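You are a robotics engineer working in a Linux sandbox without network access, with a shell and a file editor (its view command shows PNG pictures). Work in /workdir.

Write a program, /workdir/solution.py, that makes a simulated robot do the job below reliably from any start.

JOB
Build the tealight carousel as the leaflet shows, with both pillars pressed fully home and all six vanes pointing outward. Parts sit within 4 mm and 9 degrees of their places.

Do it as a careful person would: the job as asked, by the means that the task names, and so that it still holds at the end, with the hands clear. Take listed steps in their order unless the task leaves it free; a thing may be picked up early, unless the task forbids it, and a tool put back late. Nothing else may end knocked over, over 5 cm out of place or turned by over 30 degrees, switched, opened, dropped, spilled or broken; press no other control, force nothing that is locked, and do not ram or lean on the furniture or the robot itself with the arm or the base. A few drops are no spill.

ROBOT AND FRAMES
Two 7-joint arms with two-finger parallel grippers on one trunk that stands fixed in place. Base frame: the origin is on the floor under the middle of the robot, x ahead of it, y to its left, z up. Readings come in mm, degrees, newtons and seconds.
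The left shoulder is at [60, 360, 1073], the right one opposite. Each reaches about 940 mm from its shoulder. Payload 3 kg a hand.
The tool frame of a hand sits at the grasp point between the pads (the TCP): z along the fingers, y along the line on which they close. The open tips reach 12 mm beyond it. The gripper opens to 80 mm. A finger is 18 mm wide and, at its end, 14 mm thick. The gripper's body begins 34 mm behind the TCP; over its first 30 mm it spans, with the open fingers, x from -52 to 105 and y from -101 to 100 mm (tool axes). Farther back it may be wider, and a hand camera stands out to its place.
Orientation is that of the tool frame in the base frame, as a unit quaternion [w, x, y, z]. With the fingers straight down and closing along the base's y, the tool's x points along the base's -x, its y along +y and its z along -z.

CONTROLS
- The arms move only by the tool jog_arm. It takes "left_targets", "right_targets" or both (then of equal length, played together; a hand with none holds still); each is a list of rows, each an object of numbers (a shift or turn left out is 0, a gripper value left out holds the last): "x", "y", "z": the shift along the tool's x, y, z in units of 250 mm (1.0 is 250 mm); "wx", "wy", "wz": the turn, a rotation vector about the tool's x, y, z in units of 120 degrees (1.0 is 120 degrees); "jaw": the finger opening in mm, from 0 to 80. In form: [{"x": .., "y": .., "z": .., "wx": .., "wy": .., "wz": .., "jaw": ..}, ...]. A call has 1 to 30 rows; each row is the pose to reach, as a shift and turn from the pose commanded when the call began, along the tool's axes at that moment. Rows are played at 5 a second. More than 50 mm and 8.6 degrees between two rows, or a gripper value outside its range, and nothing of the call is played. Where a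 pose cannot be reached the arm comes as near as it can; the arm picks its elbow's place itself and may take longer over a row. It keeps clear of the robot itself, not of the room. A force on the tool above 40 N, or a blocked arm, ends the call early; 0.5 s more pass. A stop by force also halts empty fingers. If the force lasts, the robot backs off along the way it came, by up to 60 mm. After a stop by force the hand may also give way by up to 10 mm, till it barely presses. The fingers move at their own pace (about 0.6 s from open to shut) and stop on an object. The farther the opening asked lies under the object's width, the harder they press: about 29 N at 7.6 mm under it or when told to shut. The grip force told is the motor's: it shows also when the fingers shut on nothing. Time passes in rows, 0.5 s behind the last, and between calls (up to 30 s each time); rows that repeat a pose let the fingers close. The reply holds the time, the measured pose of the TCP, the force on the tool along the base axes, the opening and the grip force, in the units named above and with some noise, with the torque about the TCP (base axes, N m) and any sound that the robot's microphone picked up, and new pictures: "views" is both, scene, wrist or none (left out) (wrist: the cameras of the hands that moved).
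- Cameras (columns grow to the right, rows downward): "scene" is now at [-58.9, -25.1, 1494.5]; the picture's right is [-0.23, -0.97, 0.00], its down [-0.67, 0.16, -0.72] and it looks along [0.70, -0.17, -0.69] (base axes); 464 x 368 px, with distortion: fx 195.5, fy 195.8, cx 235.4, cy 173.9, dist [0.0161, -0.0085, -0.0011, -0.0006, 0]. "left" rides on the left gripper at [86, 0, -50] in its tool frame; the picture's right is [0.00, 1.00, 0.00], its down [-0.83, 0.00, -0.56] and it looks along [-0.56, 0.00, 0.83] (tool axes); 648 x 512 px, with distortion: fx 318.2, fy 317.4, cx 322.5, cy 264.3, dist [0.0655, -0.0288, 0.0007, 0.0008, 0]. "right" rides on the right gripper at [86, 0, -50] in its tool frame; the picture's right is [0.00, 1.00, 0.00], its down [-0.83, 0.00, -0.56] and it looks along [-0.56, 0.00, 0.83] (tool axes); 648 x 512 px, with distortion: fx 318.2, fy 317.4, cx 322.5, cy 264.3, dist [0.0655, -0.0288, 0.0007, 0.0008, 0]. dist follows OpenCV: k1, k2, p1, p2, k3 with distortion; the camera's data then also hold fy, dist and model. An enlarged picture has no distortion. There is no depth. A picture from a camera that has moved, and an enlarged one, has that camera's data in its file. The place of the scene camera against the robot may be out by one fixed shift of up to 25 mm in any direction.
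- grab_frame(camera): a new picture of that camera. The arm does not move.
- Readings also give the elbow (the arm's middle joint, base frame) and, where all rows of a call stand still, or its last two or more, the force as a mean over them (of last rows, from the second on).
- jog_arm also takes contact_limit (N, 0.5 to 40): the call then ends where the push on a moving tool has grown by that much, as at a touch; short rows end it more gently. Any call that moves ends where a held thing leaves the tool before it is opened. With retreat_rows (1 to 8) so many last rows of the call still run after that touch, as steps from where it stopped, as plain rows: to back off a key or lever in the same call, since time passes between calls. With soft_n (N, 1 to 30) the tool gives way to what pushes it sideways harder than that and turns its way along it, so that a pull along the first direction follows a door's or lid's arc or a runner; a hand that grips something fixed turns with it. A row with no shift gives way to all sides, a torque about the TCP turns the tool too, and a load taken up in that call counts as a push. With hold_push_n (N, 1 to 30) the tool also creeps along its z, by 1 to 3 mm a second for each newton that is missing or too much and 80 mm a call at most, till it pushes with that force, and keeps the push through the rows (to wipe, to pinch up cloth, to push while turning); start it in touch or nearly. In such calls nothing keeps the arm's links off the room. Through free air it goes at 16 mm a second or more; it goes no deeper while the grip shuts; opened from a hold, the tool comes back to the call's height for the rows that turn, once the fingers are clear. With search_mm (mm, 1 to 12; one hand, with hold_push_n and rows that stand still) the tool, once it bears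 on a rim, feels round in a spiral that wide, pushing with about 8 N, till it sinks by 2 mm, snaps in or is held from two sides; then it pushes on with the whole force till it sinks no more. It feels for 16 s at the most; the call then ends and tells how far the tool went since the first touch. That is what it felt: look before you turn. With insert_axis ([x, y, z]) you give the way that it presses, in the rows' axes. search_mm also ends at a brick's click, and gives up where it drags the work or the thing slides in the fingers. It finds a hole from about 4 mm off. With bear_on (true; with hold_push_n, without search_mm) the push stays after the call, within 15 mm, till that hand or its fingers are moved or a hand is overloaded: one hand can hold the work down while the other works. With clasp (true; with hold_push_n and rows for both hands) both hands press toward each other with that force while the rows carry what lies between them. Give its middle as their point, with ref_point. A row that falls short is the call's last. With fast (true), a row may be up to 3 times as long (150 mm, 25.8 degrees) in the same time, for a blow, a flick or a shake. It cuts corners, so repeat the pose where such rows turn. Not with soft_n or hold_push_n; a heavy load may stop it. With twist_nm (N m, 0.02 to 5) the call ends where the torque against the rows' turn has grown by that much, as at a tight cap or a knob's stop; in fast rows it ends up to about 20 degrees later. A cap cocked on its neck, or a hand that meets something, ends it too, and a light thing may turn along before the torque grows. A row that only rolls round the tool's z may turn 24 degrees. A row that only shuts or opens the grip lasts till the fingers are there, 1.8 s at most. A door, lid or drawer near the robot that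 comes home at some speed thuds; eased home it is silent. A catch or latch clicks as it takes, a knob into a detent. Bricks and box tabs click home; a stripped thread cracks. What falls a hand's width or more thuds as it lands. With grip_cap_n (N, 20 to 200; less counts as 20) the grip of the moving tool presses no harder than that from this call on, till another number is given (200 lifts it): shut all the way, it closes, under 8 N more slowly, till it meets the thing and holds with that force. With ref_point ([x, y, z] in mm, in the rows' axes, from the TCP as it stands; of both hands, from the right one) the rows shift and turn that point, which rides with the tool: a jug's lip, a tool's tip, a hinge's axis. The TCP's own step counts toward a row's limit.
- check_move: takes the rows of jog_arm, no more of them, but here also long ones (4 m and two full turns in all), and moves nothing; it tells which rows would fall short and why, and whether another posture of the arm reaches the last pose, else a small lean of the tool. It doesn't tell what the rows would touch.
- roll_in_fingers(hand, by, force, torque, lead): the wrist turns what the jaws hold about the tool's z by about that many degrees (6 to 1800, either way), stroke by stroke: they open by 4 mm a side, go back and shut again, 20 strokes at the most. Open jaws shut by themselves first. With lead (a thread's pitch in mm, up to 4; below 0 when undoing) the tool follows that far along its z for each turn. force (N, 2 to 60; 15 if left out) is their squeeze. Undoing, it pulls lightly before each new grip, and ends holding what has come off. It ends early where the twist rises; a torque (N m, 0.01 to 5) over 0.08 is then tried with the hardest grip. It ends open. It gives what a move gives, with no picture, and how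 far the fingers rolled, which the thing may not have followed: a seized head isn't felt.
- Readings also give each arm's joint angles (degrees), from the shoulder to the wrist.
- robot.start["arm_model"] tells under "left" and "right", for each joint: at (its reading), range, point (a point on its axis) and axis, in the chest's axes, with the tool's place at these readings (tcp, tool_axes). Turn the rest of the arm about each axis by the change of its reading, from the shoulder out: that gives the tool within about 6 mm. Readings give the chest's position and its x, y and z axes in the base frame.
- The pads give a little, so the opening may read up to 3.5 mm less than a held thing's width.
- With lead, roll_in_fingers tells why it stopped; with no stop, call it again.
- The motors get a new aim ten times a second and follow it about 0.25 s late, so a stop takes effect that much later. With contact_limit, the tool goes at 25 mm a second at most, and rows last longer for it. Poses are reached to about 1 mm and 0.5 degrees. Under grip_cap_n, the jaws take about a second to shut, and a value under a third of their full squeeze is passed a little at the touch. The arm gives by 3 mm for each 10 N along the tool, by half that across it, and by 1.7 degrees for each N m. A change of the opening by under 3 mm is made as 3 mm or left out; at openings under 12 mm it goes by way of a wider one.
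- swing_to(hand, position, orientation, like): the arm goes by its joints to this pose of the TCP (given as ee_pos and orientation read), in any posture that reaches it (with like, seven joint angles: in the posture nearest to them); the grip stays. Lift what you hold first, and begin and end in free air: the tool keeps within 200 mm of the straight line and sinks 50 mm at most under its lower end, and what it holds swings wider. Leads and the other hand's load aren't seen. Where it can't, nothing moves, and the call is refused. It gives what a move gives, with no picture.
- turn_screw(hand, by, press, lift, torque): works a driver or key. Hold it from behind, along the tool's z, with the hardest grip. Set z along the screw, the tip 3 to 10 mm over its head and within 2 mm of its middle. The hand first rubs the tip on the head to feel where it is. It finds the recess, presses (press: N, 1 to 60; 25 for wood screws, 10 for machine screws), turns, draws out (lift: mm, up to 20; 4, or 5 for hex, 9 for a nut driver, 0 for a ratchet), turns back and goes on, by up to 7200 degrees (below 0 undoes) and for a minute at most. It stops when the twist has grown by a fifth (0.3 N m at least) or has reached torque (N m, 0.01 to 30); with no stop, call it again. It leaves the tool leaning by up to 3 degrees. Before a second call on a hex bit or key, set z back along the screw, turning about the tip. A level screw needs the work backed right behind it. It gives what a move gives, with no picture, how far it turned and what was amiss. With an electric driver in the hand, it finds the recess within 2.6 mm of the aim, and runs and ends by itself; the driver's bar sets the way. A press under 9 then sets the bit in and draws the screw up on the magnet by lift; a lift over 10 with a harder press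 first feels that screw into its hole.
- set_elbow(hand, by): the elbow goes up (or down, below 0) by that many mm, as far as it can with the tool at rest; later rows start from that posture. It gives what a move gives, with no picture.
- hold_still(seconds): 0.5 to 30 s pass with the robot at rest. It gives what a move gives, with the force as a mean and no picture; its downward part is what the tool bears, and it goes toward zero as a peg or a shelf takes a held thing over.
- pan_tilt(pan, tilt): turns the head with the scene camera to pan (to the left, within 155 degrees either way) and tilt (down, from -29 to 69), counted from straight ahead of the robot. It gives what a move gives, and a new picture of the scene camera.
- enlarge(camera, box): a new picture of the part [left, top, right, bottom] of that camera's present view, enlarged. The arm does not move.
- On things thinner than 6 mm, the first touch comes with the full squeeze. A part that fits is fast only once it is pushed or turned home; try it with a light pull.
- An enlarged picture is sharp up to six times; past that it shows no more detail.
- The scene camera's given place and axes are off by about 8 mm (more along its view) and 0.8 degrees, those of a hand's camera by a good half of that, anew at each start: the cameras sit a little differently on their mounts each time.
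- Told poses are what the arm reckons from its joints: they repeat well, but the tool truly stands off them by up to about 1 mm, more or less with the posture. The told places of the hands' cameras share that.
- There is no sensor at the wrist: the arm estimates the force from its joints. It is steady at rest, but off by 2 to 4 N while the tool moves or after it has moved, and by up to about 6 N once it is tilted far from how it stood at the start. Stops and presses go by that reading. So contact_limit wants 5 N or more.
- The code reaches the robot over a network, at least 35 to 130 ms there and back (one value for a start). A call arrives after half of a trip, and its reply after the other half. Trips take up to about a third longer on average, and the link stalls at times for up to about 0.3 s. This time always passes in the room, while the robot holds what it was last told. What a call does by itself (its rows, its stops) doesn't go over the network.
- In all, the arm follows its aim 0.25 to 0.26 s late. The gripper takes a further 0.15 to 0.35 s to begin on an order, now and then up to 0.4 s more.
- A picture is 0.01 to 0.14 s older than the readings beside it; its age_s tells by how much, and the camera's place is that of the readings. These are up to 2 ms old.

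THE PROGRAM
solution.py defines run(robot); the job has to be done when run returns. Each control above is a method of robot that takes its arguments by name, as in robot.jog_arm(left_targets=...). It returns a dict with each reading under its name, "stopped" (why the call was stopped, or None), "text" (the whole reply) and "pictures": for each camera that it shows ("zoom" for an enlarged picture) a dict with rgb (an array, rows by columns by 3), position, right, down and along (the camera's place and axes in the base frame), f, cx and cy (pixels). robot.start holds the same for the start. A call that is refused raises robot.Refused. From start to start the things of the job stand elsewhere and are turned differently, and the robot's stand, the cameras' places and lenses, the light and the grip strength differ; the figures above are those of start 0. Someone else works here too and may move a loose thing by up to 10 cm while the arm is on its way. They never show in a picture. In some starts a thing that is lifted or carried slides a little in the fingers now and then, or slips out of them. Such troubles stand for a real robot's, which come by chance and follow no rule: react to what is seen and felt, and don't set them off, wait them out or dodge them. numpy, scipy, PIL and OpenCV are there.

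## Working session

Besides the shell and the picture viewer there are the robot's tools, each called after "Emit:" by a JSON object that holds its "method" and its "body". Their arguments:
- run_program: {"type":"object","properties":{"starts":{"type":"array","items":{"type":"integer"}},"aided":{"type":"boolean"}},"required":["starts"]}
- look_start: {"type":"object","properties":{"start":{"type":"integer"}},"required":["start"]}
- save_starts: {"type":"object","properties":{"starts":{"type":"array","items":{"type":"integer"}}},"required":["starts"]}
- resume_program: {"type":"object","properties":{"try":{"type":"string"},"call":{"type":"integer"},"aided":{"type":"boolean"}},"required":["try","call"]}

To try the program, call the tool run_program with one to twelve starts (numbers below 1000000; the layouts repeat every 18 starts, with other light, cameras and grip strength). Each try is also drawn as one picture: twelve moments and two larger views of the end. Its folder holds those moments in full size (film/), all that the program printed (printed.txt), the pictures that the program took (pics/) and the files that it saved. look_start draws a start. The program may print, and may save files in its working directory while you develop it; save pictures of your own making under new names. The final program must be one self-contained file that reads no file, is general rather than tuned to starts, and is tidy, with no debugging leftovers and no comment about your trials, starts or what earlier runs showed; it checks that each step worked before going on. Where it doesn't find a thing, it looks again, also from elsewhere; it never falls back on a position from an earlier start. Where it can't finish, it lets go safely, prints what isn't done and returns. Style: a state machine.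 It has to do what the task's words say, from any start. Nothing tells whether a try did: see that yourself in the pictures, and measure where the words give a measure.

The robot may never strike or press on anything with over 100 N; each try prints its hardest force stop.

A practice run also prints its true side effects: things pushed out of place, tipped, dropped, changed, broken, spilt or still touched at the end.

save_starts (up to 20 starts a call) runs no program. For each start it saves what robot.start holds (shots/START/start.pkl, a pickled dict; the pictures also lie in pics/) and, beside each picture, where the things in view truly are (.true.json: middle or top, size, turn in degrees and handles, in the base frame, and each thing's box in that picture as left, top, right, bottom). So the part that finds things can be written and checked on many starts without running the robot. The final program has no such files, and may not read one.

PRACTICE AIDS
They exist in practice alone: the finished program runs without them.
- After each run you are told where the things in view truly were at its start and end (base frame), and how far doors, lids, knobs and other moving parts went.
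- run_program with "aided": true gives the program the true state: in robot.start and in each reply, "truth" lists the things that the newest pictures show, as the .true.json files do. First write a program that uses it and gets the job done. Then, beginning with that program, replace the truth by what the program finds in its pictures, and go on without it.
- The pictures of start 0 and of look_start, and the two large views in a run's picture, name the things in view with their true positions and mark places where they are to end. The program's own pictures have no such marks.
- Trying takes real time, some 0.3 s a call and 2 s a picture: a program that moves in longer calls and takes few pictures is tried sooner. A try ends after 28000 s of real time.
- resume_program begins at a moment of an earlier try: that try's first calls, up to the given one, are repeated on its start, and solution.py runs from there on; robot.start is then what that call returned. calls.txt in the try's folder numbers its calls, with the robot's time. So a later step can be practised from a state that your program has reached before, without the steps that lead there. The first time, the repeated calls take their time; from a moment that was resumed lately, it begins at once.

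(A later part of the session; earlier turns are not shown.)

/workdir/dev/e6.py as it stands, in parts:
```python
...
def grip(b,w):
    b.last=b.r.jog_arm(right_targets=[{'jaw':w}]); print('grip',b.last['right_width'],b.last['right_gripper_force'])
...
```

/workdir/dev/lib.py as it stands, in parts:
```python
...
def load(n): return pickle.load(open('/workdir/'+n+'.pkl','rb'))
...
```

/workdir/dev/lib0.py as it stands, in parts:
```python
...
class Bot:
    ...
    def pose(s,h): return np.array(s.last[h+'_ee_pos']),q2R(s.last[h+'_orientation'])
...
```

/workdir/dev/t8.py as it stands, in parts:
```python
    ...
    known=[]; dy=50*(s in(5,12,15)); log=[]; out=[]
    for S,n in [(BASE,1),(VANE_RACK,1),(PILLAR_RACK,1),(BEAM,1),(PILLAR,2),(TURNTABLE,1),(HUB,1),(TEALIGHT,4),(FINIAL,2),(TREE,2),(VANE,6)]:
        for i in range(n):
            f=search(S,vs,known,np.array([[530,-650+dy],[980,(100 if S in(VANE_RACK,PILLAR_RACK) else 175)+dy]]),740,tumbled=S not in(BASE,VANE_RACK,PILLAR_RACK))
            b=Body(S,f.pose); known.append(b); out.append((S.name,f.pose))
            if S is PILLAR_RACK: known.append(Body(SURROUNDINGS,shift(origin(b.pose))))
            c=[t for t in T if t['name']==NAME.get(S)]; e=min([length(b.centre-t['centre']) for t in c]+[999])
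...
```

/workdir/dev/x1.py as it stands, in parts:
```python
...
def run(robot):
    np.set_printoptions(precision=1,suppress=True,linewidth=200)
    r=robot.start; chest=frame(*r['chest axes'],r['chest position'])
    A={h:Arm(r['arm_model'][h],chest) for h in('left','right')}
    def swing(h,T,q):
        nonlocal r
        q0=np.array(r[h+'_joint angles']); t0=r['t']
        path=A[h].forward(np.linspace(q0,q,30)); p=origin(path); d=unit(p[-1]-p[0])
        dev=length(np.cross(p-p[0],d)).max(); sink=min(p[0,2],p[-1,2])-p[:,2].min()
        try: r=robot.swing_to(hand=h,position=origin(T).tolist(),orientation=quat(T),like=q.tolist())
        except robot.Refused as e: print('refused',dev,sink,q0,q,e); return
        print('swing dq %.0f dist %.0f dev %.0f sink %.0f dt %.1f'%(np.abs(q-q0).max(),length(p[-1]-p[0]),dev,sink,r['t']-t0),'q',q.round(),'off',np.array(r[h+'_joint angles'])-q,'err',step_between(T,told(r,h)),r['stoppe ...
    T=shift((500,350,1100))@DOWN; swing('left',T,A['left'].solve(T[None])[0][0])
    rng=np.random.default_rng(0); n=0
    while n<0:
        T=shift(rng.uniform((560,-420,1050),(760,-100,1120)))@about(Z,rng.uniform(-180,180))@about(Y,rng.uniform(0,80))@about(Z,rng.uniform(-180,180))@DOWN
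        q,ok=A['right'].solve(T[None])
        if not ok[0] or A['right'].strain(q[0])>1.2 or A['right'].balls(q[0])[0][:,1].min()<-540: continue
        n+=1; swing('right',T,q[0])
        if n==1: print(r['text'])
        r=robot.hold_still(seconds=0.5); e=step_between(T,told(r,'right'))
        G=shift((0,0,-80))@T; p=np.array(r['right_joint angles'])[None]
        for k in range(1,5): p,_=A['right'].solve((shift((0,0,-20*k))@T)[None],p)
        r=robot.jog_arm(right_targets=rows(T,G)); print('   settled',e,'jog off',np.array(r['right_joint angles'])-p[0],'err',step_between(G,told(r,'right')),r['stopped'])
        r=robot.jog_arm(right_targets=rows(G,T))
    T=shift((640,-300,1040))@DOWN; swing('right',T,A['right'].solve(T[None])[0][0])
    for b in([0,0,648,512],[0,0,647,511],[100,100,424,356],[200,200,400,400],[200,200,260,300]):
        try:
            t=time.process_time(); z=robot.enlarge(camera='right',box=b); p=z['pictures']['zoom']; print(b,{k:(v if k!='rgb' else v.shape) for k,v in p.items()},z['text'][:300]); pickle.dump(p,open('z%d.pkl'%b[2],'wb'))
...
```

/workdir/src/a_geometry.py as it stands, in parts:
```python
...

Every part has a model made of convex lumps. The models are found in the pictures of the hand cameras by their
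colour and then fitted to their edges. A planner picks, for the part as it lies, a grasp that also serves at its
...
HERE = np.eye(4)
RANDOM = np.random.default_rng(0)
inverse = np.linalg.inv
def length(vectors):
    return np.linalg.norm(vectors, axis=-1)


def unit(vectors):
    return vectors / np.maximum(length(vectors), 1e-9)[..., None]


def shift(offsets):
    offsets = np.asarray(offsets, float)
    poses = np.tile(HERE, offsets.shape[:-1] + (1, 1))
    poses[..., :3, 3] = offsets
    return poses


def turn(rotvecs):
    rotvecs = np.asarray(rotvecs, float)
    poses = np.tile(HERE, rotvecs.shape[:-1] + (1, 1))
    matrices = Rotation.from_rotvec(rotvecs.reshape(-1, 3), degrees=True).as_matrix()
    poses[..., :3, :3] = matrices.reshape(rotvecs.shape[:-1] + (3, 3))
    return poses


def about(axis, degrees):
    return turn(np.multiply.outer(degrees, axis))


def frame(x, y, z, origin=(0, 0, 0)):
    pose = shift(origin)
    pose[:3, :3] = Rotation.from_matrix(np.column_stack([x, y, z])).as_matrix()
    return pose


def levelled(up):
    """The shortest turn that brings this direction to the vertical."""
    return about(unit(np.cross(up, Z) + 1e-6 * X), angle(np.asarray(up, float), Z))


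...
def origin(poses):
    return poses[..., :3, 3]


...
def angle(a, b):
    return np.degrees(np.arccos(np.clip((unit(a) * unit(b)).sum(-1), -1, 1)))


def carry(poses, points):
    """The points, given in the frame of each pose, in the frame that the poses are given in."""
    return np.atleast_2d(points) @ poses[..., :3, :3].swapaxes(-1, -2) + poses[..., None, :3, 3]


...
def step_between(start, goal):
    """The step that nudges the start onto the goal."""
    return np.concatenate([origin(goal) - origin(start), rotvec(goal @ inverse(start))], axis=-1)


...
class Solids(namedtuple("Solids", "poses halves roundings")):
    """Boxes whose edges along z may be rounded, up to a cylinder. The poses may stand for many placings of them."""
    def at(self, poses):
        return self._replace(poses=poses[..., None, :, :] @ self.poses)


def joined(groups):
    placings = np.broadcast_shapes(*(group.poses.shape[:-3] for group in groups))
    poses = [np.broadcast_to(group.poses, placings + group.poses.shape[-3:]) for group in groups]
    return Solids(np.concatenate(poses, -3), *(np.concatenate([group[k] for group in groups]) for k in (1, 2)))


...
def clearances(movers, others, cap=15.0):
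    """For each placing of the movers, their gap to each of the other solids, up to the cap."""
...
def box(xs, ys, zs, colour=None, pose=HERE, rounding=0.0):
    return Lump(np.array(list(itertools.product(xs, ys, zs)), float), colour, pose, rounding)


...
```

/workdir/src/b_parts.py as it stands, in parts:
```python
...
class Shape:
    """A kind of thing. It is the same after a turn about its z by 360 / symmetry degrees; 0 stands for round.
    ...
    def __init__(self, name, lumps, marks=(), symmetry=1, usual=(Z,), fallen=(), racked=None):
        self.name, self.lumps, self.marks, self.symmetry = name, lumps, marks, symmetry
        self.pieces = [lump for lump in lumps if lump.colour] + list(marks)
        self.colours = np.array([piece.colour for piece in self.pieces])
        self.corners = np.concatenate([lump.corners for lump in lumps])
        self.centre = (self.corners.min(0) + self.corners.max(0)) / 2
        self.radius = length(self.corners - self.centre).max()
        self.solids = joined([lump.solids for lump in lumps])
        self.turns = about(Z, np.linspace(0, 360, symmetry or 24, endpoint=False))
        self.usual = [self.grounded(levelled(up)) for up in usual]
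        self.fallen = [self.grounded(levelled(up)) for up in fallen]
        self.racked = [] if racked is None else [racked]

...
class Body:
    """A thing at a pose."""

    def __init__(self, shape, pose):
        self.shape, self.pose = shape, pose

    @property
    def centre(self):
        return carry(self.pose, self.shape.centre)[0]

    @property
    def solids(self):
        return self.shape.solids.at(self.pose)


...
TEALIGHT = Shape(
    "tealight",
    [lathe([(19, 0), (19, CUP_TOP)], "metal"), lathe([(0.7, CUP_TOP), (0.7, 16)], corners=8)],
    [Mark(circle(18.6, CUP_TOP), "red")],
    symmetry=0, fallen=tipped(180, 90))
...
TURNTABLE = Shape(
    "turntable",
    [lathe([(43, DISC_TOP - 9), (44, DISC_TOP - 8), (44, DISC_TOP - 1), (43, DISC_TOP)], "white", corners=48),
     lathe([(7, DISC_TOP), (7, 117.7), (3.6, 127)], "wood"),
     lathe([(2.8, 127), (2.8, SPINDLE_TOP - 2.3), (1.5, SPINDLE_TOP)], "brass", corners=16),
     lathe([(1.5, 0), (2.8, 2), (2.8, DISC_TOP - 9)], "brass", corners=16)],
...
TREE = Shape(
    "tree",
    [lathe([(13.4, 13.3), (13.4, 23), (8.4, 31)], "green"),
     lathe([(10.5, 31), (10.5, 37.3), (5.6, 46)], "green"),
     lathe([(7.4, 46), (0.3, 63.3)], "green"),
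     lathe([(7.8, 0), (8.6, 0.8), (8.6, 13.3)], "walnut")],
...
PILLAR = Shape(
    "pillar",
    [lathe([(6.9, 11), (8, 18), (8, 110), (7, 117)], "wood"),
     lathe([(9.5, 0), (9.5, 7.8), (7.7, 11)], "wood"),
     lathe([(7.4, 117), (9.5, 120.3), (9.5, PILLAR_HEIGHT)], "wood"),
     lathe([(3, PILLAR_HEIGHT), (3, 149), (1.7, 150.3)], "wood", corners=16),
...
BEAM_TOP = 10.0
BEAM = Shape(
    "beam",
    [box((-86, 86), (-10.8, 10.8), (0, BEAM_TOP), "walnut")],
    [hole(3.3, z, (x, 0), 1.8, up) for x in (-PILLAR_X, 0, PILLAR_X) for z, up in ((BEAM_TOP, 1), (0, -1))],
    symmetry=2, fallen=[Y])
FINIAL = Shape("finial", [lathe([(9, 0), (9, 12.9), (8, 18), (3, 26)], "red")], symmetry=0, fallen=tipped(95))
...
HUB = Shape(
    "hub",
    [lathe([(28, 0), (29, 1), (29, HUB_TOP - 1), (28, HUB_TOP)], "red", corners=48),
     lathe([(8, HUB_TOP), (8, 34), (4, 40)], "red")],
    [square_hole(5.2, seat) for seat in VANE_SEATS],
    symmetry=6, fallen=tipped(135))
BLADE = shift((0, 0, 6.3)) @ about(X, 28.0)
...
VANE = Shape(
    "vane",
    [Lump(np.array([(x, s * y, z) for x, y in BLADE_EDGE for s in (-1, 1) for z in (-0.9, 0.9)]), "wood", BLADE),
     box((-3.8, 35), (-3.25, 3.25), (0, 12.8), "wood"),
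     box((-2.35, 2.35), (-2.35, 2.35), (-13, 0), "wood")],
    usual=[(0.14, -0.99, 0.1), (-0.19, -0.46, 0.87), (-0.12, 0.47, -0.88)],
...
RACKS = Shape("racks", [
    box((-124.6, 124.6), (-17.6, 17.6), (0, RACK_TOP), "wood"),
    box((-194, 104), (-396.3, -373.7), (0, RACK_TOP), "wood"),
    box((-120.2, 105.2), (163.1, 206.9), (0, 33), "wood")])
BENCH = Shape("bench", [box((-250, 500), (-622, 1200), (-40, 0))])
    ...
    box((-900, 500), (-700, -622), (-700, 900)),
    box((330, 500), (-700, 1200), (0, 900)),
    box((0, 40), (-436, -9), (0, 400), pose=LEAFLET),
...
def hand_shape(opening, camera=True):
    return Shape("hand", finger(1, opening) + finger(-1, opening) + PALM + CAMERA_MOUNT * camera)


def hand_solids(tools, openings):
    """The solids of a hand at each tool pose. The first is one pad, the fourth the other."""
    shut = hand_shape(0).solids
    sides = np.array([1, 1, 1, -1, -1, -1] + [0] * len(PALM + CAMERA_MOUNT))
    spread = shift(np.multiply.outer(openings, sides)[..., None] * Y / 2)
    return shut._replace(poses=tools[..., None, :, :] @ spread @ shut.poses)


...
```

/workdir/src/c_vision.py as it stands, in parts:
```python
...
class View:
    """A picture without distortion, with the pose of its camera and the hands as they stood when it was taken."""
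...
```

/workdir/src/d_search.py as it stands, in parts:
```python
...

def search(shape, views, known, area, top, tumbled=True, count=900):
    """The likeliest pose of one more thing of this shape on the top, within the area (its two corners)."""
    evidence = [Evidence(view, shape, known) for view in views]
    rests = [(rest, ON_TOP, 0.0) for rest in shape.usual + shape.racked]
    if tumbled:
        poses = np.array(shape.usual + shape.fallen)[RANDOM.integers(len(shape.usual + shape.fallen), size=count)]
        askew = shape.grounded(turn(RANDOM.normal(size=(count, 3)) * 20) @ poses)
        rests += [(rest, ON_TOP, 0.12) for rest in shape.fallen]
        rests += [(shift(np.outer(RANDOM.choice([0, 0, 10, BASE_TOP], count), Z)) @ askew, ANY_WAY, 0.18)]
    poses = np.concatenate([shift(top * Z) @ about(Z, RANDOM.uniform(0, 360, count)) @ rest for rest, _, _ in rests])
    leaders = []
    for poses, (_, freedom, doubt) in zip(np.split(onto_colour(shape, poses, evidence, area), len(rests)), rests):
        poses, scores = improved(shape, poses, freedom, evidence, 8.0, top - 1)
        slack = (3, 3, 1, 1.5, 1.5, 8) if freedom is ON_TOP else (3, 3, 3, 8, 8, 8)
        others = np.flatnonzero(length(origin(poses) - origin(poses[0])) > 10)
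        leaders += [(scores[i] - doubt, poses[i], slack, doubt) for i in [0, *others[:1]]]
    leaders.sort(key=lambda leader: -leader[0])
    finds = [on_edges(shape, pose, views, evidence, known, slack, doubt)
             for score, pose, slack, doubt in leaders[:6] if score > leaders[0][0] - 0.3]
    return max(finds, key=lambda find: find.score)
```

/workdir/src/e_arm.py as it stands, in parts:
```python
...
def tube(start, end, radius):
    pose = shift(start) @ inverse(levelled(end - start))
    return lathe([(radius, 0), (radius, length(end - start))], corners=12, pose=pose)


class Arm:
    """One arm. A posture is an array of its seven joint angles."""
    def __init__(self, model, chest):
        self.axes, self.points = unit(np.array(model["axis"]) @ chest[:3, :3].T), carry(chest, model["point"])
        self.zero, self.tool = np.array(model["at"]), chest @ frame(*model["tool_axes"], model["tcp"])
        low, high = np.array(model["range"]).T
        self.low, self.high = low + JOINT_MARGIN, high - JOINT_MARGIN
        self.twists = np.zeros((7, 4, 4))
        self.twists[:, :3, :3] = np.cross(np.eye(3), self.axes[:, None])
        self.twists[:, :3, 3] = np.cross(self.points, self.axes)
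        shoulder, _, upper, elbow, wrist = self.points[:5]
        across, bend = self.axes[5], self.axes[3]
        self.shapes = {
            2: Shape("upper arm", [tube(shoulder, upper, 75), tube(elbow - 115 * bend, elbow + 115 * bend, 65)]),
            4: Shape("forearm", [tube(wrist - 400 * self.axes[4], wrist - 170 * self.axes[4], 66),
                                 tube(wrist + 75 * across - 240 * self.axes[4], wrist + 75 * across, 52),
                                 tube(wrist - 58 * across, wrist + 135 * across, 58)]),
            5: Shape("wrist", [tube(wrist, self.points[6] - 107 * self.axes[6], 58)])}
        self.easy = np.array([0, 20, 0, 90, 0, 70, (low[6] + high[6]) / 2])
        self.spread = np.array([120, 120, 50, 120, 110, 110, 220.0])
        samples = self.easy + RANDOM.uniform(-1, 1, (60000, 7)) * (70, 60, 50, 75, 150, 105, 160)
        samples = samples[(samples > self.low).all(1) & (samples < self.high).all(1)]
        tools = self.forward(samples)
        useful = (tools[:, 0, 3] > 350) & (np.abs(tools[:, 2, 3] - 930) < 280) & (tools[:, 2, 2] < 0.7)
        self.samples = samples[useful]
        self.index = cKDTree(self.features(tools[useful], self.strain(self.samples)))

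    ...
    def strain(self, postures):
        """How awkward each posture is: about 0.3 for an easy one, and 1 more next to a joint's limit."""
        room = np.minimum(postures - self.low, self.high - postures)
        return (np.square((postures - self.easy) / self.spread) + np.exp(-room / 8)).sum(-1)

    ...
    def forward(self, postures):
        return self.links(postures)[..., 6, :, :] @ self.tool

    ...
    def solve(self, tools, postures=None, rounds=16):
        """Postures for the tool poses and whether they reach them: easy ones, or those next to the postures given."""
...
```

View /workdir/pics/m.png

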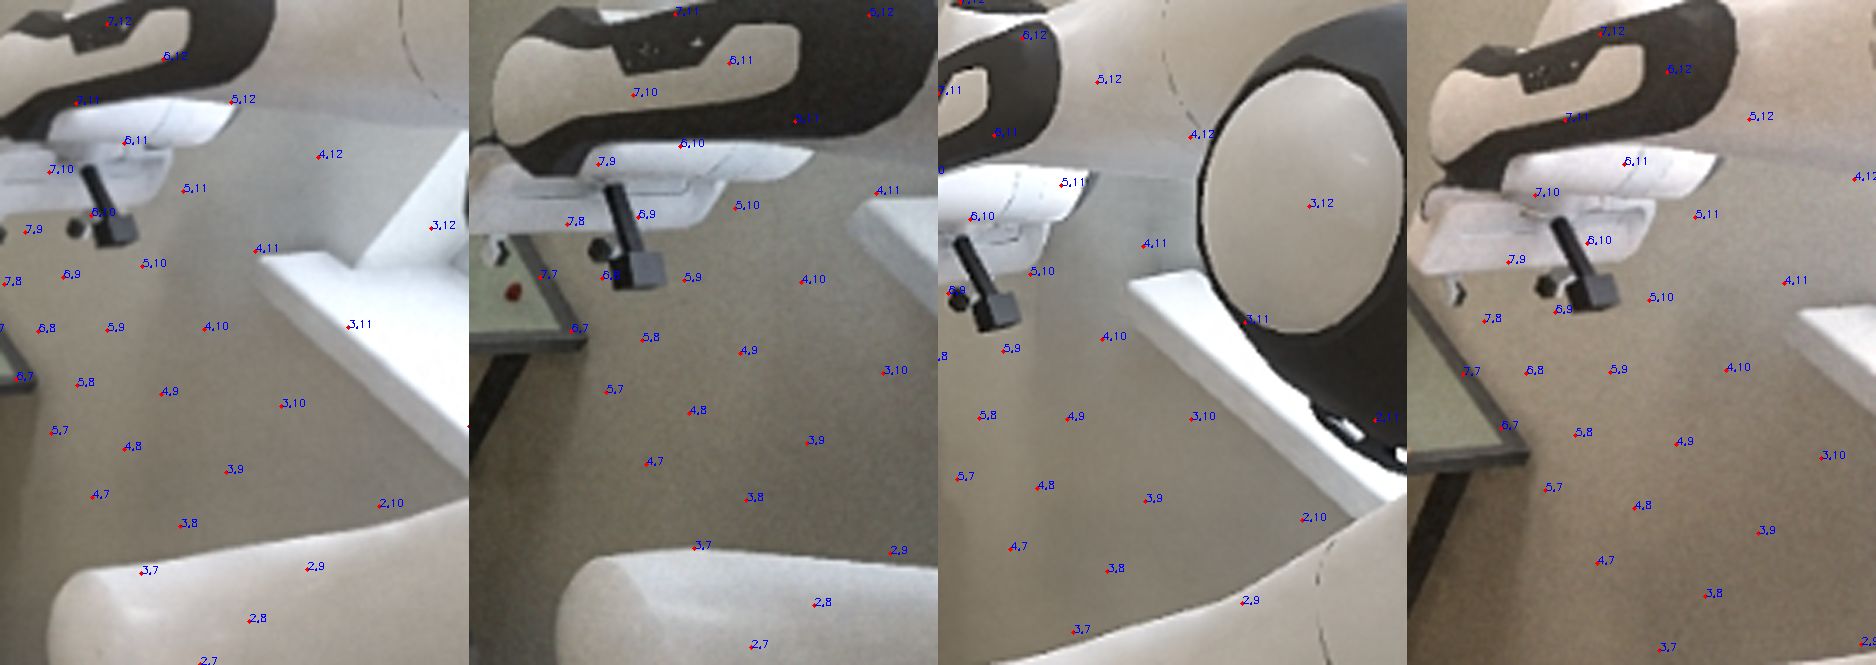

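```bash
cd /workdir && python3 - <<'E'
p='/workdir/src/b_parts.py'; s=open(p).read()
s=s.replace('''    box((330, 500), (-700, 1200), (0, 900)),''','''    box((-1200, -405), (-700, -562), (335, 420)),
    box((330, 500), (-700, 1200), (0, 900)),''')
open(p,'w').write(s)
p='/workdir/src/e_arm.py'; s=open(p).read()
a=s.index("        across, bend ="); b=s.index("        self.easy = np")
s=s[:a]+'''        inward, bend = self.axes[5] * -np.sign(shoulder[1]), self.axes[3]
        back = self.axes[4] * np.sign(self.axes[4] @ (elbow - wrist))
        self.shapes = {
            2: Shape("upper arm", [tube(shoulder, upper, 75), tube(elbow - 115 * bend, elbow + 115 * bend, 65)]),
            4: Shape("forearm", [tube(wrist + 400 * back, wrist + 170 * back, 66),
                                 tube(wrist + 75 * inward + 240 * back, wrist + 75 * inward, 52),
                                 tube(wrist - 58 * inward, wrist + 135 * inward, 58)]),
            5: Shape("wrist", [tube(wrist, self.points[6] - 107 * self.tool[:3, 2], 58)])}
'''+s[b:]
open(p,'w').write(s)
p='/workdir/src/d_search.py'; s=open(p).read()
s=s.replace("def search(shape, views, known, area, top, tumbled=True, count=900):","def search(shape, views, known, area, top, count=900):")
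s=s.replace("    if tumbled:\n","    if shape.fallen:\n")
s=s.replace('''    poses = np.concatenate([shift(top * Z) @ about(Z, RANDOM.uniform(0, 360, count)) @ rest for rest, _, _ in rests])''','''    spins = about(Z, RANDOM.uniform(-1, 1, count) * (5 if shape is RACKS else 180))
    poses = np.concatenate([shift(top * Z) @ spins @ rest for rest, _, _ in rests])''')
open(p,'w').write(s)
E
cat > src/f_cell.py <<'E'
# ---------------------------------------------------------------------------------------------------------------------
# The robot at its bench: readings, moves and pictures
# ---------------------------------------------------------------------------------------------------------------------

CAMERA_PLACE = np.array([86.0, 0, -50])
DOWNWARD = frame(-X, Y, -Z)
TRAVEL_GAP = 14.0


class Mishap(Exception):
    """A step didn't work out. The state machine takes stock and tries anew."""


def camera_turn(picture):
    return frame(picture["right"], picture["down"], picture["along"])


class Hand:
    """A gripper with its arm and its camera. While it has a load, grip is the tool's pose in the load's frame."""

    def __init__(self, name, start):
        self.name = name
        self.arm = Arm(start["arm_model"][name], frame(*start["chest axes"], start["chest position"]))
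        self.lens = {key: value for key, value in start["pictures"][name].items() if key != "rgb"}
        self.frame_size = np.array(start["pictures"][name]["rgb"].shape[1::-1])
        self.mount = inverse(self.arm.tool) @ camera_turn(self.lens)
        self.mount[:3, 3] = CAMERA_PLACE
        self.mount_error, self.cast = HERE, np.zeros(2)
        self.load = self.grip = None
        self.read(start)

    def read(self, reply):
        w, x, y, z = reply[f"{self.name}_orientation"]
        self.tool = frame(*Rotation.from_quat([x, y, z, w]).as_matrix().T, reply[f"{self.name}_ee_pos"])
        self.posture, self.force = np.array(reply[f"{self.name}_joint angles"]), np.array(reply[f"{self.name}_ft_force"])
        self.opening = reply[f"{self.name}_width"]
        if self.load:
            self.load.pose = self.tool @ inverse(self.grip)

    def take(self, load):
        """Notes that the hand holds the load where that now is."""
        self.load, self.grip = load, inverse(load.pose) @ self.tool

    @property
    def camera(self):
        return self.tool @ self.mount @ self.mount_error

    def bodies(self, camera=True):
        return [Body(hand_shape(round(self.opening), camera), self.tool)] + self.arm.bodies(self.posture)

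    def solids(self, postures, openings=None):
        """The arm, the hand and, unless openings are given, the present load, in each posture."""
        tools = self.arm.forward(postures)
        groups = [hand_solids(tools, self.opening if openings is None else openings), self.arm.solids(postures)]
        if self.load and openings is None:
            groups.append(self.load.shape.solids.at(tools @ inverse(self.grip)))
        return joined(groups)

    def window(self, points):
        """The box of the camera's picture that holds the points."""
        local = carry(inverse(self.camera), points)
        plane = np.clip(local[:, :2] / np.maximum(local[:, 2:], 10), -1.1, 1.1)
        plane *= 1 + np.polyval([self.lens["dist"][1], self.lens["dist"][0], 0], np.square(plane).sum(1))[:, None]
        pixels = np.clip(plane * self.lens["f"] + (self.lens["cx"], self.lens["cy"]), 0, self.frame_size)
        size = self.frame_size * np.clip(((np.ptp(pixels, axis=0) + 16) / self.frame_size).max(), 1 / 6, 1)
        low = np.clip((pixels.min(0) + pixels.max(0) - size) / 2, 0, self.frame_size - size)
        return np.concatenate([low, low + size]).astype(int).tolist()


class Cell:
    """The robot, and what it knows of the things around it."""

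    def __init__(self, robot):
        self.robot = robot
        self.left, self.right = self.hands = Hand("left", robot.start), Hand("right", robot.start)
        self.fixtures, self.parts, self.top, self.settled = [], [], None, False

    def other(self, hand):
        return self.left if hand is self.right else self.right

    def scene(self, *but):
        return [body for body in self.fixtures + self.parts if body not in but]

    def at_rest(self, *but):
        """What stands or lies on the bench."""
        return self.scene(self.left.load, self.right.load, *but)

    def call(self, control, **arguments):
        try:
            reply = getattr(self.robot, control)(**arguments)
        except self.robot.Refused as refusal:
            raise Mishap(f"{control} was refused: {refusal}") from None
        self.settled = control == "hold_still"
        for hand in self.hands:
            hand.read(reply)
        for hand in self.hands:
            if hand.load and hand.opening < 0.6:
                raise Mishap(f"the {hand.load.shape.name} has slipped out of the {hand.name} hand")
        return reply

    def settle(self):
        if not self.settled:
            self.call("hold_still", seconds=0.5)

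    def set_jaws(self, hand, opening):
        for _ in range(2):
            self.call("jog_arm", **{f"{hand.name}_targets": [{"jaw": float(opening)}] * 4})
            if hand.opening > opening - 1.5 and (opening == 0 or hand.opening < opening + 3.5):
                break

    def slide(self, hand, goal, stride=20.0, **guards):
        """Moves the tool straight to the goal, by the stride in each row. Returns why it stopped short, if it did."""
        step = step_between(HERE, inverse(hand.tool) @ goal)
        count = min(int(max(length(step[:3]) / stride, length(step[3:]) / 7)) + 1, 29)
        rows = np.outer([*range(1, count + 1), count], step / count / np.repeat([250, 120], 3))
        rows = [dict(zip(("x", "y", "z", "wx", "wy", "wz"), row)) for row in rows.tolist()]
        return self.call("jog_arm", **{f"{hand.name}_targets": rows}, **guards)["stopped"]

    def slide_freely(self, hand, goal, stride=20.0, **guards):
        stopped = self.slide(hand, goal, stride, **guards)
        if stopped or length(origin(goal) - origin(hand.tool)) > 6:
            raise Mishap(f"the {hand.name} hand was held up: {stopped}")

    def travel(self, hand, posture):
        """Swings the arm into the posture, around all that is known."""
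        for stop in self.way(hand, posture):
            tool = hand.arm.forward(stop)
            orientation = np.roll(Rotation.from_matrix(tool[:3, :3]).as_quat(), 1)
            reply = self.call("swing_to", hand=hand.name, position=origin(tool).tolist(),
                              orientation=orientation.tolist(), like=stop.tolist())
            if reply["stopped"] or length(origin(tool) - origin(hand.tool)) > 5:
                raise Mishap(f"the {hand.name} arm was held up: {reply['stopped']}")

    def way(self, hand, goal):
        """The postures of a short way to the goal that keeps the travel gap, or what gap its ends have."""
        arm, other = hand.arm, self.other(hand)
        others = joined([body.solids for body in self.at_rest()] + [other.solids(other.posture)])
        start = arm.solve(hand.tool[None], hand.posture[None])[0][0]
        if np.abs(goal - start).max() < 0.2:
            return []
        needed = clearances(hand.solids(np.array([start, goal])), others, TRAVEL_GAP).min(0) - 1.5
        detours = []
        for end in start, goal:
            tool = arm.forward(end)
            offsets = [50 * Z, 110 * Z - 20 * X, 190 * Z - 60 * X, -70 * tool[:3, 2], 60 * Z - 150 * X]
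            postures, reached = arm.solve(shift(offsets) @ tool, np.tile(end, (len(offsets), 1)))
            detours.append([end, *postures[reached]])
        high = origin(arm.forward((start + goal) / 2)) * (0, 1, 0) + RANDOM.uniform((450, -150, 1000), (680, 150, 1200), (12, 3))
        between = start + (goal - start) * RANDOM.uniform(0.2, 0.8, (12, 1))
        tools = arm.forward(between)
        tools[:, :3, 3] = high
        postures, reached = arm.solve(tools, between)
        middles = [None, *postures[reached]]

        @functools.cache
        def passable(a, b):
            postures = np.linspace(a, b, int(self.effort(a, b) / 2.5) + 3)
            points = origin(arm.forward(postures))
            straying = length(np.cross(points - points[0], unit(points[-1] - points[0] + 1e-6))).max()
            return (straying < 170 and points[:, 2].min() > points[[0, -1], 2].min() - 40
                    and (clearances(hand.solids(postures), others, TRAVEL_GAP) >= needed).all())

        ways = [list(dict.fromkeys(tuple(stop) for stop in (start, a, middle, b, goal) if stop is not None))
                for a, middle, b in itertools.product(detours[0], middles, detours[1])]
        for stops in sorted(ways, key=lambda way: sum(self.effort(*leg) + 12 for leg in itertools.pairwise(way))):
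            if all(passable(*leg) for leg in itertools.pairwise(stops)):
                return np.array(stops[1:])
        raise Mishap(f"no free way for the {hand.name} arm")

    @staticmethod
    def effort(a, b):
        return length(np.subtract(a, b) * (2, 2, 1.5, 1.5, 0.8, 0.8, 0.5))

    def look(self, hand, points=None):
        """A picture from the hand's camera, enlarged to these points if any are given."""
        self.settle()
        box_ = [0, 0, *hand.frame_size.tolist()] if points is None else hand.window(points)
        picture = self.robot.enlarge(camera=hand.name, box=box_)["pictures"]["zoom"]
        # The picture's axes tell the tool's orientation more finely than the readings do.
        hand.tool[:3, :3] = camera_turn(picture)[:3, :3] @ hand.mount[:3, :3].T
        if hand.load:
            hand.load.pose = hand.tool @ inverse(hand.grip)
        return View(picture, hand.camera, hand.name, hand.cast, hand.bodies(False)[:1] + self.other(hand).bodies())
E
cat > src/g_planner.py <<'E'
# ---------------------------------------------------------------------------------------------------------------------
# Planning: grasps, and the way of a part from where it lies to its seat
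# ---------------------------------------------------------------------------------------------------------------------

PLAY, BACK_OFF, LIFT = 12.0, 55.0, 40.0
STOP_COST, SWAP_COST = 2.5, 3.5


class Grasps:
    """The ways to hold a shape: tool poses in its frame, each of which stands for its copies turned by the spins."""

    def __init__(self, shape, spins, *fans):
        poses, widths, costs = (np.concatenate(column) for column in zip(*fans))
        hands = hand_solids(poses, widths + 2)
        beyond_pads = [1, 2, *range(4, len(hands.halves))]
        hands = Solids(hands.poses[:, beyond_pads], hands.halves[beyond_pads], hands.roundings[beyond_pads])
        fits = clearances(hands, shape.solids).min(1) > 2
        self.shape, self.spins = shape, spins
        self.poses, self.widths, self.costs = poses[fits], widths[fits], costs[fits]

    def every(self, spins):
        return (spins @ self.poses[:, None]).reshape(-1, 4, 4)

    def beside(self, grip, width, spins):
        """The cost of each grasp in each spin for a second hand, while the first holds the shape by the grip."""
        tools = self.every(spins)
        costs = np.full(len(tools), np.inf)
        apart = angle(tools[:, :3, 2], grip[:3, 2])
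        keep = apart > 65
        hands = hand_solids(tools[keep], np.repeat(self.widths, len(spins))[keep] + PLAY)
        gaps = clearances(hands, hand_solids(grip, width + PLAY), 20.0)
        costs[keep] = crowding(gaps - 4, 0) + np.square((apart[keep] - 115) / 60)
        return costs.reshape(len(self.poses), -1)

    @functools.cached_property
    def swaps(self):
        spins = self.spins[::max(1, len(self.spins) // 8)]
        return np.array([self.beside(grip, width, spins).min(1) for grip, width in zip(self.poses, self.widths)])

    def on_table(self, grips, widths, rest):
        """The cost of each grip while the shape lies in this rest on an empty table."""
        tools = rest @ grips
        table = Solids(shift([(0, 0, -50.0)]), np.array([[999, 999, 50.0]]), np.zeros(1))
        lean = angle(tools[:, :3, 2], -Z)
        return np.where(lean < 50, crowding(clearances(hand_solids(tools, widths + PLAY), table), 1.5) + lean / 90, np.inf)


def fan(point, closing, ahead, width, pitches, cost=0.0, depth=3.5):
    """Grasps with the pads' point at this depth on the given point, pitched about the line on which they close."""
    upright = frame(np.cross(closing, ahead), closing, ahead, point)
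    poses = (upright @ about(Y, np.array(pitches, float)) @ shift(-depth * Z))[:, None] @ about(Z, np.array([0, 180.0]))
    poses = poses.reshape(-1, 4, 4)
    return poses, np.full(len(poses), float(width)), np.full(len(poses), cost)


def round_fan(height, width, pitches, cost=0.0, depth=3.5):
    return fan(height * Z, Y, -Z, width, pitches, cost, depth)


def stem_fan(x, roll, pitches, cost):
    _, across, up = about(X, roll)[:3, :3].T
    width = 6.5 * abs(across[1]) + 12.8 * abs(across[2])
    return fan((x, 0, 6.4) + up, across, -up, width, pitches, cost, 6.5)


ALL_ROUND = about(Z, np.arange(0, 360, 15.0))
GRASPS = {grasps.shape: grasps for grasps in (
    Grasps(TEALIGHT, ALL_ROUND,
           round_fan(12, 38, (0, 10, 20, 30), 0.2, 8), round_fan(13.5, 38, (20, 30, 40), 0.5, 8),
           round_fan(8.5, 38, range(0, 46, 15), 0, 6), round_fan(6, 38, range(75, 181, 15), 0.3, 7)),
    Grasps(TURNTABLE, ALL_ROUND,
           round_fan(192, 5.6, range(0, 91, 15)), round_fan(150, 5.6, range(45, 121, 25), 0.3),
           round_fan(100, 14, range(45, 121, 25), 0.3)),
    Grasps(TREE, ALL_ROUND,
           round_fan(34, 21, range(0, 91, 10), 0, 7), round_fan(18.5, 26.8, range(30, 121, 15), 0.1, 6)),
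    Grasps(PILLAR, ALL_ROUND,
           round_fan(124, 19, range(0, 91, 15)), round_fan(95, 16, range(45, 121, 25), 0.4),
           round_fan(45, 16, range(60, 121, 30), 0.6)),
    Grasps(BEAM, np.concatenate([about(Z, np.array([0, 180.0])) @ flip for flip in (HERE, shift(BEAM_TOP * Z) @ about(X, 180.0))]),
           fan((37, 0, 7.5), Y, -Z, 21.6, range(-20, 21, 10), 0, 7.5), fan((30, 0, 7.5), Y, -Z, 21.6, (-10, 0, 10), 0.1, 7.5),
           fan((45, 0, 7.5), Y, -Z, 21.6, (-10, 0, 10), 0.2, 7.5), fan((37, 2, 5), Z, -Y, 10, (-20, 0, 20), 0.3, 6),
           fan((-37, 2, 5), Z, -Y, 10, (-20, 0, 20), 0.3, 6)),
    Grasps(FINIAL, ALL_ROUND, round_fan(9.5, 18, range(0, 46, 10), 0, 6), round_fan(8.5, 18, range(55, 136, 20), 0.2, 7.5)),
    Grasps(HUB, ALL_ROUND, round_fan(26, 16, range(0, 41, 10), 0, 5), round_fan(9, 58, range(0, 181, 20), 0.5, 6)),
    Grasps(VANE, HERE[None],
           *(stem_fan(x, 0.0, range(-45, 46, 15), cost) for x, cost in ((5, 0.1), (12, 0), (19, 0.3))),
           *(stem_fan(14, roll, (-30, -15, 0, 15, 30), cost) for roll, cost in ((14.0, 0.8), (180.0, 0.2), (194.0, 0.8))),
           *(fan((17, 0.5 * side, 6.4), Z, -side * Y, 12.8, range(-45, 46, 15), 0.1, 7.5) for side in (1, -1)),
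           *(fan(carry(BLADE, (x, 0, 0))[0], BLADE[:3, 2], -X, 1.8, pitches, 0.5)
             for x, pitches in ((72, range(-90, 91, 15)), (56, (-90, -75, -60, 60, 75, 90))))))}


def crowding(gaps, least):
    """A cost for small gaps; it is infinite under the least one."""
    return np.where(gaps < least, np.inf, np.exp(-gaps / 2.5)).sum(-1)


Reach = namedtuple("Reach", "cost index posture")
Pick = namedtuple("Pick", "cost hand part grip width posture")
Move = namedtuple("Move", "cost pose posture")
Swap = namedtuple("Swap", "cost grip width giver taker")


def backed(tools, by=BACK_OFF):
    return tools @ shift(-by * Z)


def raised(poses, by=LIFT):
    return shift(by * Z) @ poses


class Planner:
    def __init__(self, cell):
        self.cell, self.failures = cell, []

    def reach(self, hand, tools, widths, but=(), lift=LIFT):
        """The cost of working at each tool pose, with its ways in and out, and the arm's postures there."""
        postures, usable = np.zeros((len(tools), 7)), np.zeros(len(tools), bool)
        near = length(backed(tools, 207)[:, :3, 3] - hand.arm.points[0]) < 830
        near &= origin(backed(tools, 100))[:, 2] > self.cell.top + 20
        postures[near], usable[near] = hand.arm.solve(tools[near])
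        costs = np.where(usable, 0.6 * hand.arm.strain(postures), np.inf)
        bodies = self.cell.at_rest(*but)
        others = joined([body.solids for body in bodies])
        least = np.concatenate([[-2.5 if body.may_be_brushed else 1.0] * len(body.shape.lumps) for body in bodies])
        gaps = np.full((len(tools), len(least)), np.inf)
        ways = [tools, backed(tools, 18), backed(tools, BACK_OFF), raised(tools, lift / 2), raised(tools, lift)]
        for i, way in enumerate(ways):
            k = np.flatnonzero(np.isfinite(costs))
            movers = hand_solids(way[k], widths[k] + PLAY)
            if i % 2 == 0:
                moved, reached = hand.arm.solve(way[k], postures[k], 6 if i else 0)
                costs[k[~reached]] = np.inf
                movers = joined([movers, hand.arm.solids(moved)])
            gaps[k] = np.minimum(gaps[k], clearances(movers, others, 12.0) - (0, 0, 4, 0, 2)[i])
            costs[(gaps < least).any(1)] = np.inf
        return costs + crowding(gaps, least), postures

    def seat_costs(self, hand, goals, grips, widths, lift, but=()):
        """For each grip and goal pose of the part, the cost of setting it there and the arm's posture."""
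        tools = (goals @ grips[:, None]).reshape(-1, 4, 4)
        costs, postures = self.reach(hand, tools, np.repeat(widths, len(goals)), but, lift)
        costs += np.where(widths < 3, 6, 0).repeat(len(goals)) + angle(tools[:, :3, 2], -Z) / 90
        return costs.reshape(len(grips), -1), postures.reshape(len(grips), -1, 7)

    def outlook(self, shape, goal, lift, swapping, but=()):
        """For each hand and grasp, the cost of the rest of the way to the goal; and the same for each rest on the table."""
        grasps, cell = GRASPS[shape], self.cell
        direct = {hand: self.seat_costs(hand, goal @ grasps.spins, grasps.poses, grasps.widths, lift, but)[0].min(1)
                  for hand in cell.hands}
        rests = self.rests(shape)
        tables = np.array([grasps.on_table(grasps.every(grasps.spins), np.repeat(grasps.widths, len(grasps.spins)), rest)
                           .reshape(len(grasps.poses), -1).min(1) for rest in rests]).reshape(len(rests), len(grasps.poses))
        held = dict(direct)
        for _ in range(4):
            lying = (tables + grasps.costs + np.minimum(*held.values())).min(1)
            for hand in cell.hands:
                options = [direct[hand], STOP_COST + (tables + lying[:, None]).min(0, initial=np.inf)]
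                if swapping:
                    options.append(SWAP_COST + (grasps.swaps + grasps.costs + held[cell.other(hand)]).min(1))
                held[hand] = np.min(options, 0)
        return held, lying

    @staticmethod
    def rests(shape):
        """The poses in which the shape can be put down without rolling off or toppling."""
        return [] if shape is TURNTABLE else shape.usual

    def pick(self, part, held, hands):
        """The best way to pick the part up with one of the hands."""
        grasps, picks = GRASPS[part.shape], []
        grips, widths = grasps.every(grasps.spins), np.repeat(grasps.widths, len(grasps.spins))
        for hand in hands:
            costs = np.repeat(grasps.costs + held[hand], len(grasps.spins))
            tools = part.pose @ grips
            for failed in self.failures:
                costs += 3 * np.exp(-np.square(step_between(failed, tools) / 25).sum(1))
            k = np.flatnonzero(np.isfinite(costs) & (tools[:, 2, 2] < 0.1))
            if len(k):
                reaching, postures = self.reach(hand, tools[k], widths[k], [part])
                costs = costs[k] + reaching + angle(tools[k, :3, 2], -Z) / 90
                best = costs.argmin()
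                picks.append(Pick(costs[best], hand, part, grips[k[best]], widths[k[best]], postures[best]))
        return min(picks, key=lambda pick: pick.cost, default=Pick(np.inf, *[None] * 5))

    def seating(self, hand, goals, penalties, lift):
        """The best of the goal poses for the hand's load."""
        costs, postures = self.seat_costs(hand, goals, hand.grip[None], np.array([hand.opening]), lift)
        best = (costs[0] + penalties).argmin()
        return Move(costs[0, best] + penalties[best], goals[best], postures[0, best])

    def stop(self, hand, lying, count=1500):
        """The best place to put the hand's load down on the table, within both arms' reach."""
        cell, shape = self.cell, hand.load.shape
        rests = self.rests(shape)
        if not rests:
            return Move(np.inf, None, None)
        which = RANDOM.integers(len(rests), size=count)
        spots = RANDOM.uniform((-205, -320, 0), (0, 110, 0), (count, 3)) + origin(cell.fixtures[0].pose)
        poses = shift(spots) @ about(Z, RANDOM.uniform(0, 360, count)) @ np.array(rests)[which]
        others = joined([body.solids for body in cell.at_rest() if body.shape is not BENCH])
        gaps = clearances(shape.solids.at(poses), others, 90.0)
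        tall = carry(others.poses, np.zeros(3))[:, 0, 2] > cell.top + 45
        costs = STOP_COST + lying[which] + np.exp(-gaps / np.where(tall, 40, 15)).sum(1)
        costs += np.maximum(length(spots - cell.right.arm.points[0]) - 760, 0) / 25
        k = np.argsort(np.where(gaps.min(1) > 8, costs, np.inf))[:min(400, (gaps.min(1) > 8).sum())]
        tools = poses[k] @ hand.grip
        reaching, postures = self.reach(hand, tools, np.full(len(k), hand.opening))
        costs = costs[k] + reaching + angle(tools[:, :3, 2], -Z) / 90
        return Move(costs.min(), poses[k[costs.argmin()]], postures[costs.argmin()])

    def swap(self, giver, held, count=2500):
        """The best way to pass the giver's load to the other hand."""
        cell, grasps = self.cell, GRASPS[giver.load.shape]
        taker = cell.other(giver)
        costs = (grasps.beside(giver.grip, giver.opening, grasps.spins) + (grasps.costs + held[taker])[:, None]).ravel()
        grips, widths = grasps.every(grasps.spins), np.repeat(grasps.widths, len(grasps.spins))
        tools = Rotation.random(4 * count, RANDOM).as_matrix()
        tools = tools[(tools[:, 2, 2] < 0.3) & (tools[:, 1, 2] * giver.arm.points[0, 1] < 60)][:count]
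        spots = RANDOM.uniform((-185, -110, 130), (-70, 90, 290), (len(tools), 3)) + origin(cell.fixtures[0].pose)
        tools, turns = shift(spots), tools
        tools[:, :3, :3] = turns
        postures, reached = giver.arm.solve(tools)
        strains = giver.arm.strain(postures) + (spots[:, 2] - cell.top) / 300
        k = np.flatnonzero(reached & (strains < 2.2))
        others = joined([body.solids for body in cell.at_rest()])
        k = k[clearances(giver.solids(postures[k]), others, 25.0).min(1) >= 25]
        tools, postures, strains = tools[k], postures[k], strains[k]
        best = Swap(np.inf, *[None] * 4)
        for i in np.argsort(costs)[:12]:
            if SWAP_COST + costs[i] < best.cost:
                goals = tools @ inverse(giver.grip) @ grips[i]
                taking, reached = taker.arm.solve(goals)
                totals = np.where(reached, 0.6 * (strains + taker.arm.strain(taking)), np.inf)
                k = np.argsort(totals)[:40]
                waiting, reached = taker.arm.solve(backed(goals[k]), taking[k])
                leaving, left = giver.arm.solve(backed(tools[k]), postures[k])
                movers = joined([taker.solids(at, widths[i] + PLAY) for at in (taking[k], waiting)]
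                                + [giver.solids(leaving, giver.opening + PLAY)])
                gaps = np.min([clearances(movers, others, 25.0).min(1),
                               clearances(taker.arm.solids(taking[k]), giver.solids(postures[k]), 25.0).min(1),
                               clearances(giver.arm.solids(postures[k]), taker.solids(taking[k]), 25.0).min(1)], 0)
                totals = np.where(reached & left & (gaps >= 25), SWAP_COST + costs[i] + totals[k], np.inf)
                j = totals.argmin()
                best = min(best, Swap(totals[j], grips[i], widths[i], postures[k[j]], waiting[j]), key=lambda s: s.cost)
        return best

    def vantage(self, hand, points, subjects=(), unlike=(), keep_clear=(), distance=200.0, count=500):
        """A posture from which the hand's camera sees the points well, and from another side than the eyes unlike."""
        cell, other, centre = self.cell, self.cell.other(hand), points.mean(0)
        distances = distance * RANDOM.uniform(1, 1.8, count)
        sights = about(Z, RANDOM.uniform(-150, 150, count)) @ about(Y, RANDOM.uniform(12, 80, count))
        rolls = RANDOM.uniform(-40, 40, count) + RANDOM.choice([0, 0, 180], count)
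        cameras = (shift(centre) @ sights @ frame(Y, Z, X) @ shift(np.outer(-distances, Z)) @ about(Z, rolls)
                   @ about(X, RANDOM.uniform(-18, 0, count)))
        postures, reached = hand.arm.solve(cameras @ inverse(hand.mount))
        postures = np.concatenate([hand.posture[None], postures[reached]])
        hands = [other.solids(posture) for posture in (other.posture, *keep_clear)]
        others = joined([body.solids for body in cell.at_rest()] + hands)
        usable = clearances(hand.solids(postures), others, 30.0).min(1) >= 30
        usable[0] = not keep_clear or clearances(hand.solids(postures[:1]), joined(hands), 30.0).min() >= 25
        postures, stays = postures[usable], np.flatnonzero(usable) == 0
        cameras = hand.arm.forward(postures) @ hand.mount
        eyes = origin(cameras)
        costs = length(eyes - centre) / 250 + 0.3 * hand.arm.strain(postures) - 0.3 * stays
        for eye in unlike:
            costs += 1.5 * np.square(unit(eyes - centre) @ unit(eye - centre))
        screens = [body.solids for body in cell.at_rest(*subjects)] + [other.solids(other.posture, other.opening)]
        for point in points:
            local = carry(inverse(cameras), point)[:, 0]
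            away = local[:, :2] / np.maximum(local[:, 2:], 1)
            outside = (np.abs(away[:, 0]) > 0.85) | (away[:, 1] < -0.7) | (away[:, 1] > 0.35)
            rays = shift(point) @ inverse(levelled(eyes - point)) @ shift(6 * Z)
            ray = Solids(shift([(0, 0, distance / 2)]), np.array([[0.5, 0.5, distance / 2]]), np.zeros(1))
            hidden = clearances(ray.at(rays), joined(screens), 1.0).min(1) < 0
            costs += np.where(outside, 6, 4 * hidden) / len(points)
        if not len(costs):
            raise Mishap(f"the {hand.name} camera can't get a view")
        return postures[costs.argmin()]
E
python3 - <<'E'
p='/workdir/src/a_geometry.py'; s=open(p).read()
s=s.replace('''    return about(unit(np.cross(up, Z) + 1e-6 * X), angle(np.asarray(up, float), Z))''','''    return turn(unit(np.cross(up, Z) + 1e-6 * X) * angle(np.asarray(up, float), Z)[..., None])''')
open(p,'w').write(s)
p='/workdir/src/b_parts.py'; s=open(p).read()
s=s.replace('''    """A thing at a pose."""

    def __init__(self, shape, pose):
        self.shape, self.pose = shape, pose
''','''    """A thing at a pose. A part that has been built in knows its seat."""

    def __init__(self, shape, pose):
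        self.shape, self.pose, self.seat = shape, pose, None

    @property
    def may_be_brushed(self):
        return self.seat is None and self.shape in (TEALIGHT, BEAM, HUB, VANE)
''')
s=s.replace("        self.turns = about(Z, np.linspace(0, 360, symmetry or 24, endpoint=False))\n","")
open(p,'w').write(s)
E
sed -i 's/for S,n in \[(BASE,1),(VANE_RACK,1),(PILLAR_RACK,1),/for S,n in [(RACKS,1),(BASE,1),/; s/(100 if S in(VANE_RACK,PILLAR_RACK) else 175)+dy\]\]),740,tumbled=S not in(BASE,VANE_RACK,PILLAR_RACK))/175+dy]]),740)/; s/if S is PILLAR_RACK: known/if S is RACKS: print(origin(b.pose),heading(b.pose),end=" "); known/' dev/t8.py
export OMP_NUM_THREADS=1 OPENBLAS_NUM_THREADS=1; (python3 dev/t8.py 0 1 2 3 4 5 6 7 8 > /tmp/a.txt 2>&1 &  python3 dev/t8.py 9 10 11 12 13 14 15 16 17 > /tmp/b.txt 2>&1; wait); cat /tmp/a.txt /tmp/b.txt | python3 -c "
import sys
for l in sys.stdin:
    p=l.strip().split(' | '); print(p[0],'|',' | '.join(x for x in p[1:] if '?' in x or ('[' in x and not x.startswith('pillar')) or float(x.split(' e')[1][:4])<0.6))"
```

```text
[794.16 -25.74 740.01] -0.012296953618751359 0 15 racks[759,-120,756] t0 c0.46 e0.84 | vane[827,-454,763] t3 c0.79 e0.86 | vane[877,-538,750] t84 c0.50 e0.48
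Traceback (most recent call last): | 
File "/workdir/dev/t8.py", line 18, in <module> | 
ims+=[overlay(vs[i],known,known) for i in(0,2,5)] | 
~~~~~~~^^^^^^^^^^^^^^^^^^^ | 
File "<string>", line 22, in overlay | 
File "/workdir/src/c_vision.py", line 93, in outline | 
edges, owners = np.concatenate(edges), np.array(owners, int) | 
~~~~~~~~~~~~~~^^^^^^^ | 
ValueError: need at least one array to concatenate | 
[795.08 -25.33 740.22] -0.040280038719442315 9 17 racks[760,-120,757] t0 c0.46 e0.84 | vane[828,-454,763] t2 c0.82 e0.88 | vane[889,-455,762] t3 c0.79 e0.41
Traceback (most recent call last): | 
File "/workdir/dev/t8.py", line 18, in <module> | 
ims+=[overlay(vs[i],known,known) for i in(0,2,5)] | 
~~~~~~~^^^^^^^^^^^^^^^^^^^ | 
File "<string>", line 22, in overlay | 
File "/workdir/src/c_vision.py", line 93, in outline | 
edges, owners = np.concatenate(edges), np.array(owners, int) | 
~~~~~~~~~~~~~~^^^^^^^ | 
ValueError: need at least one array to concatenate | 
```

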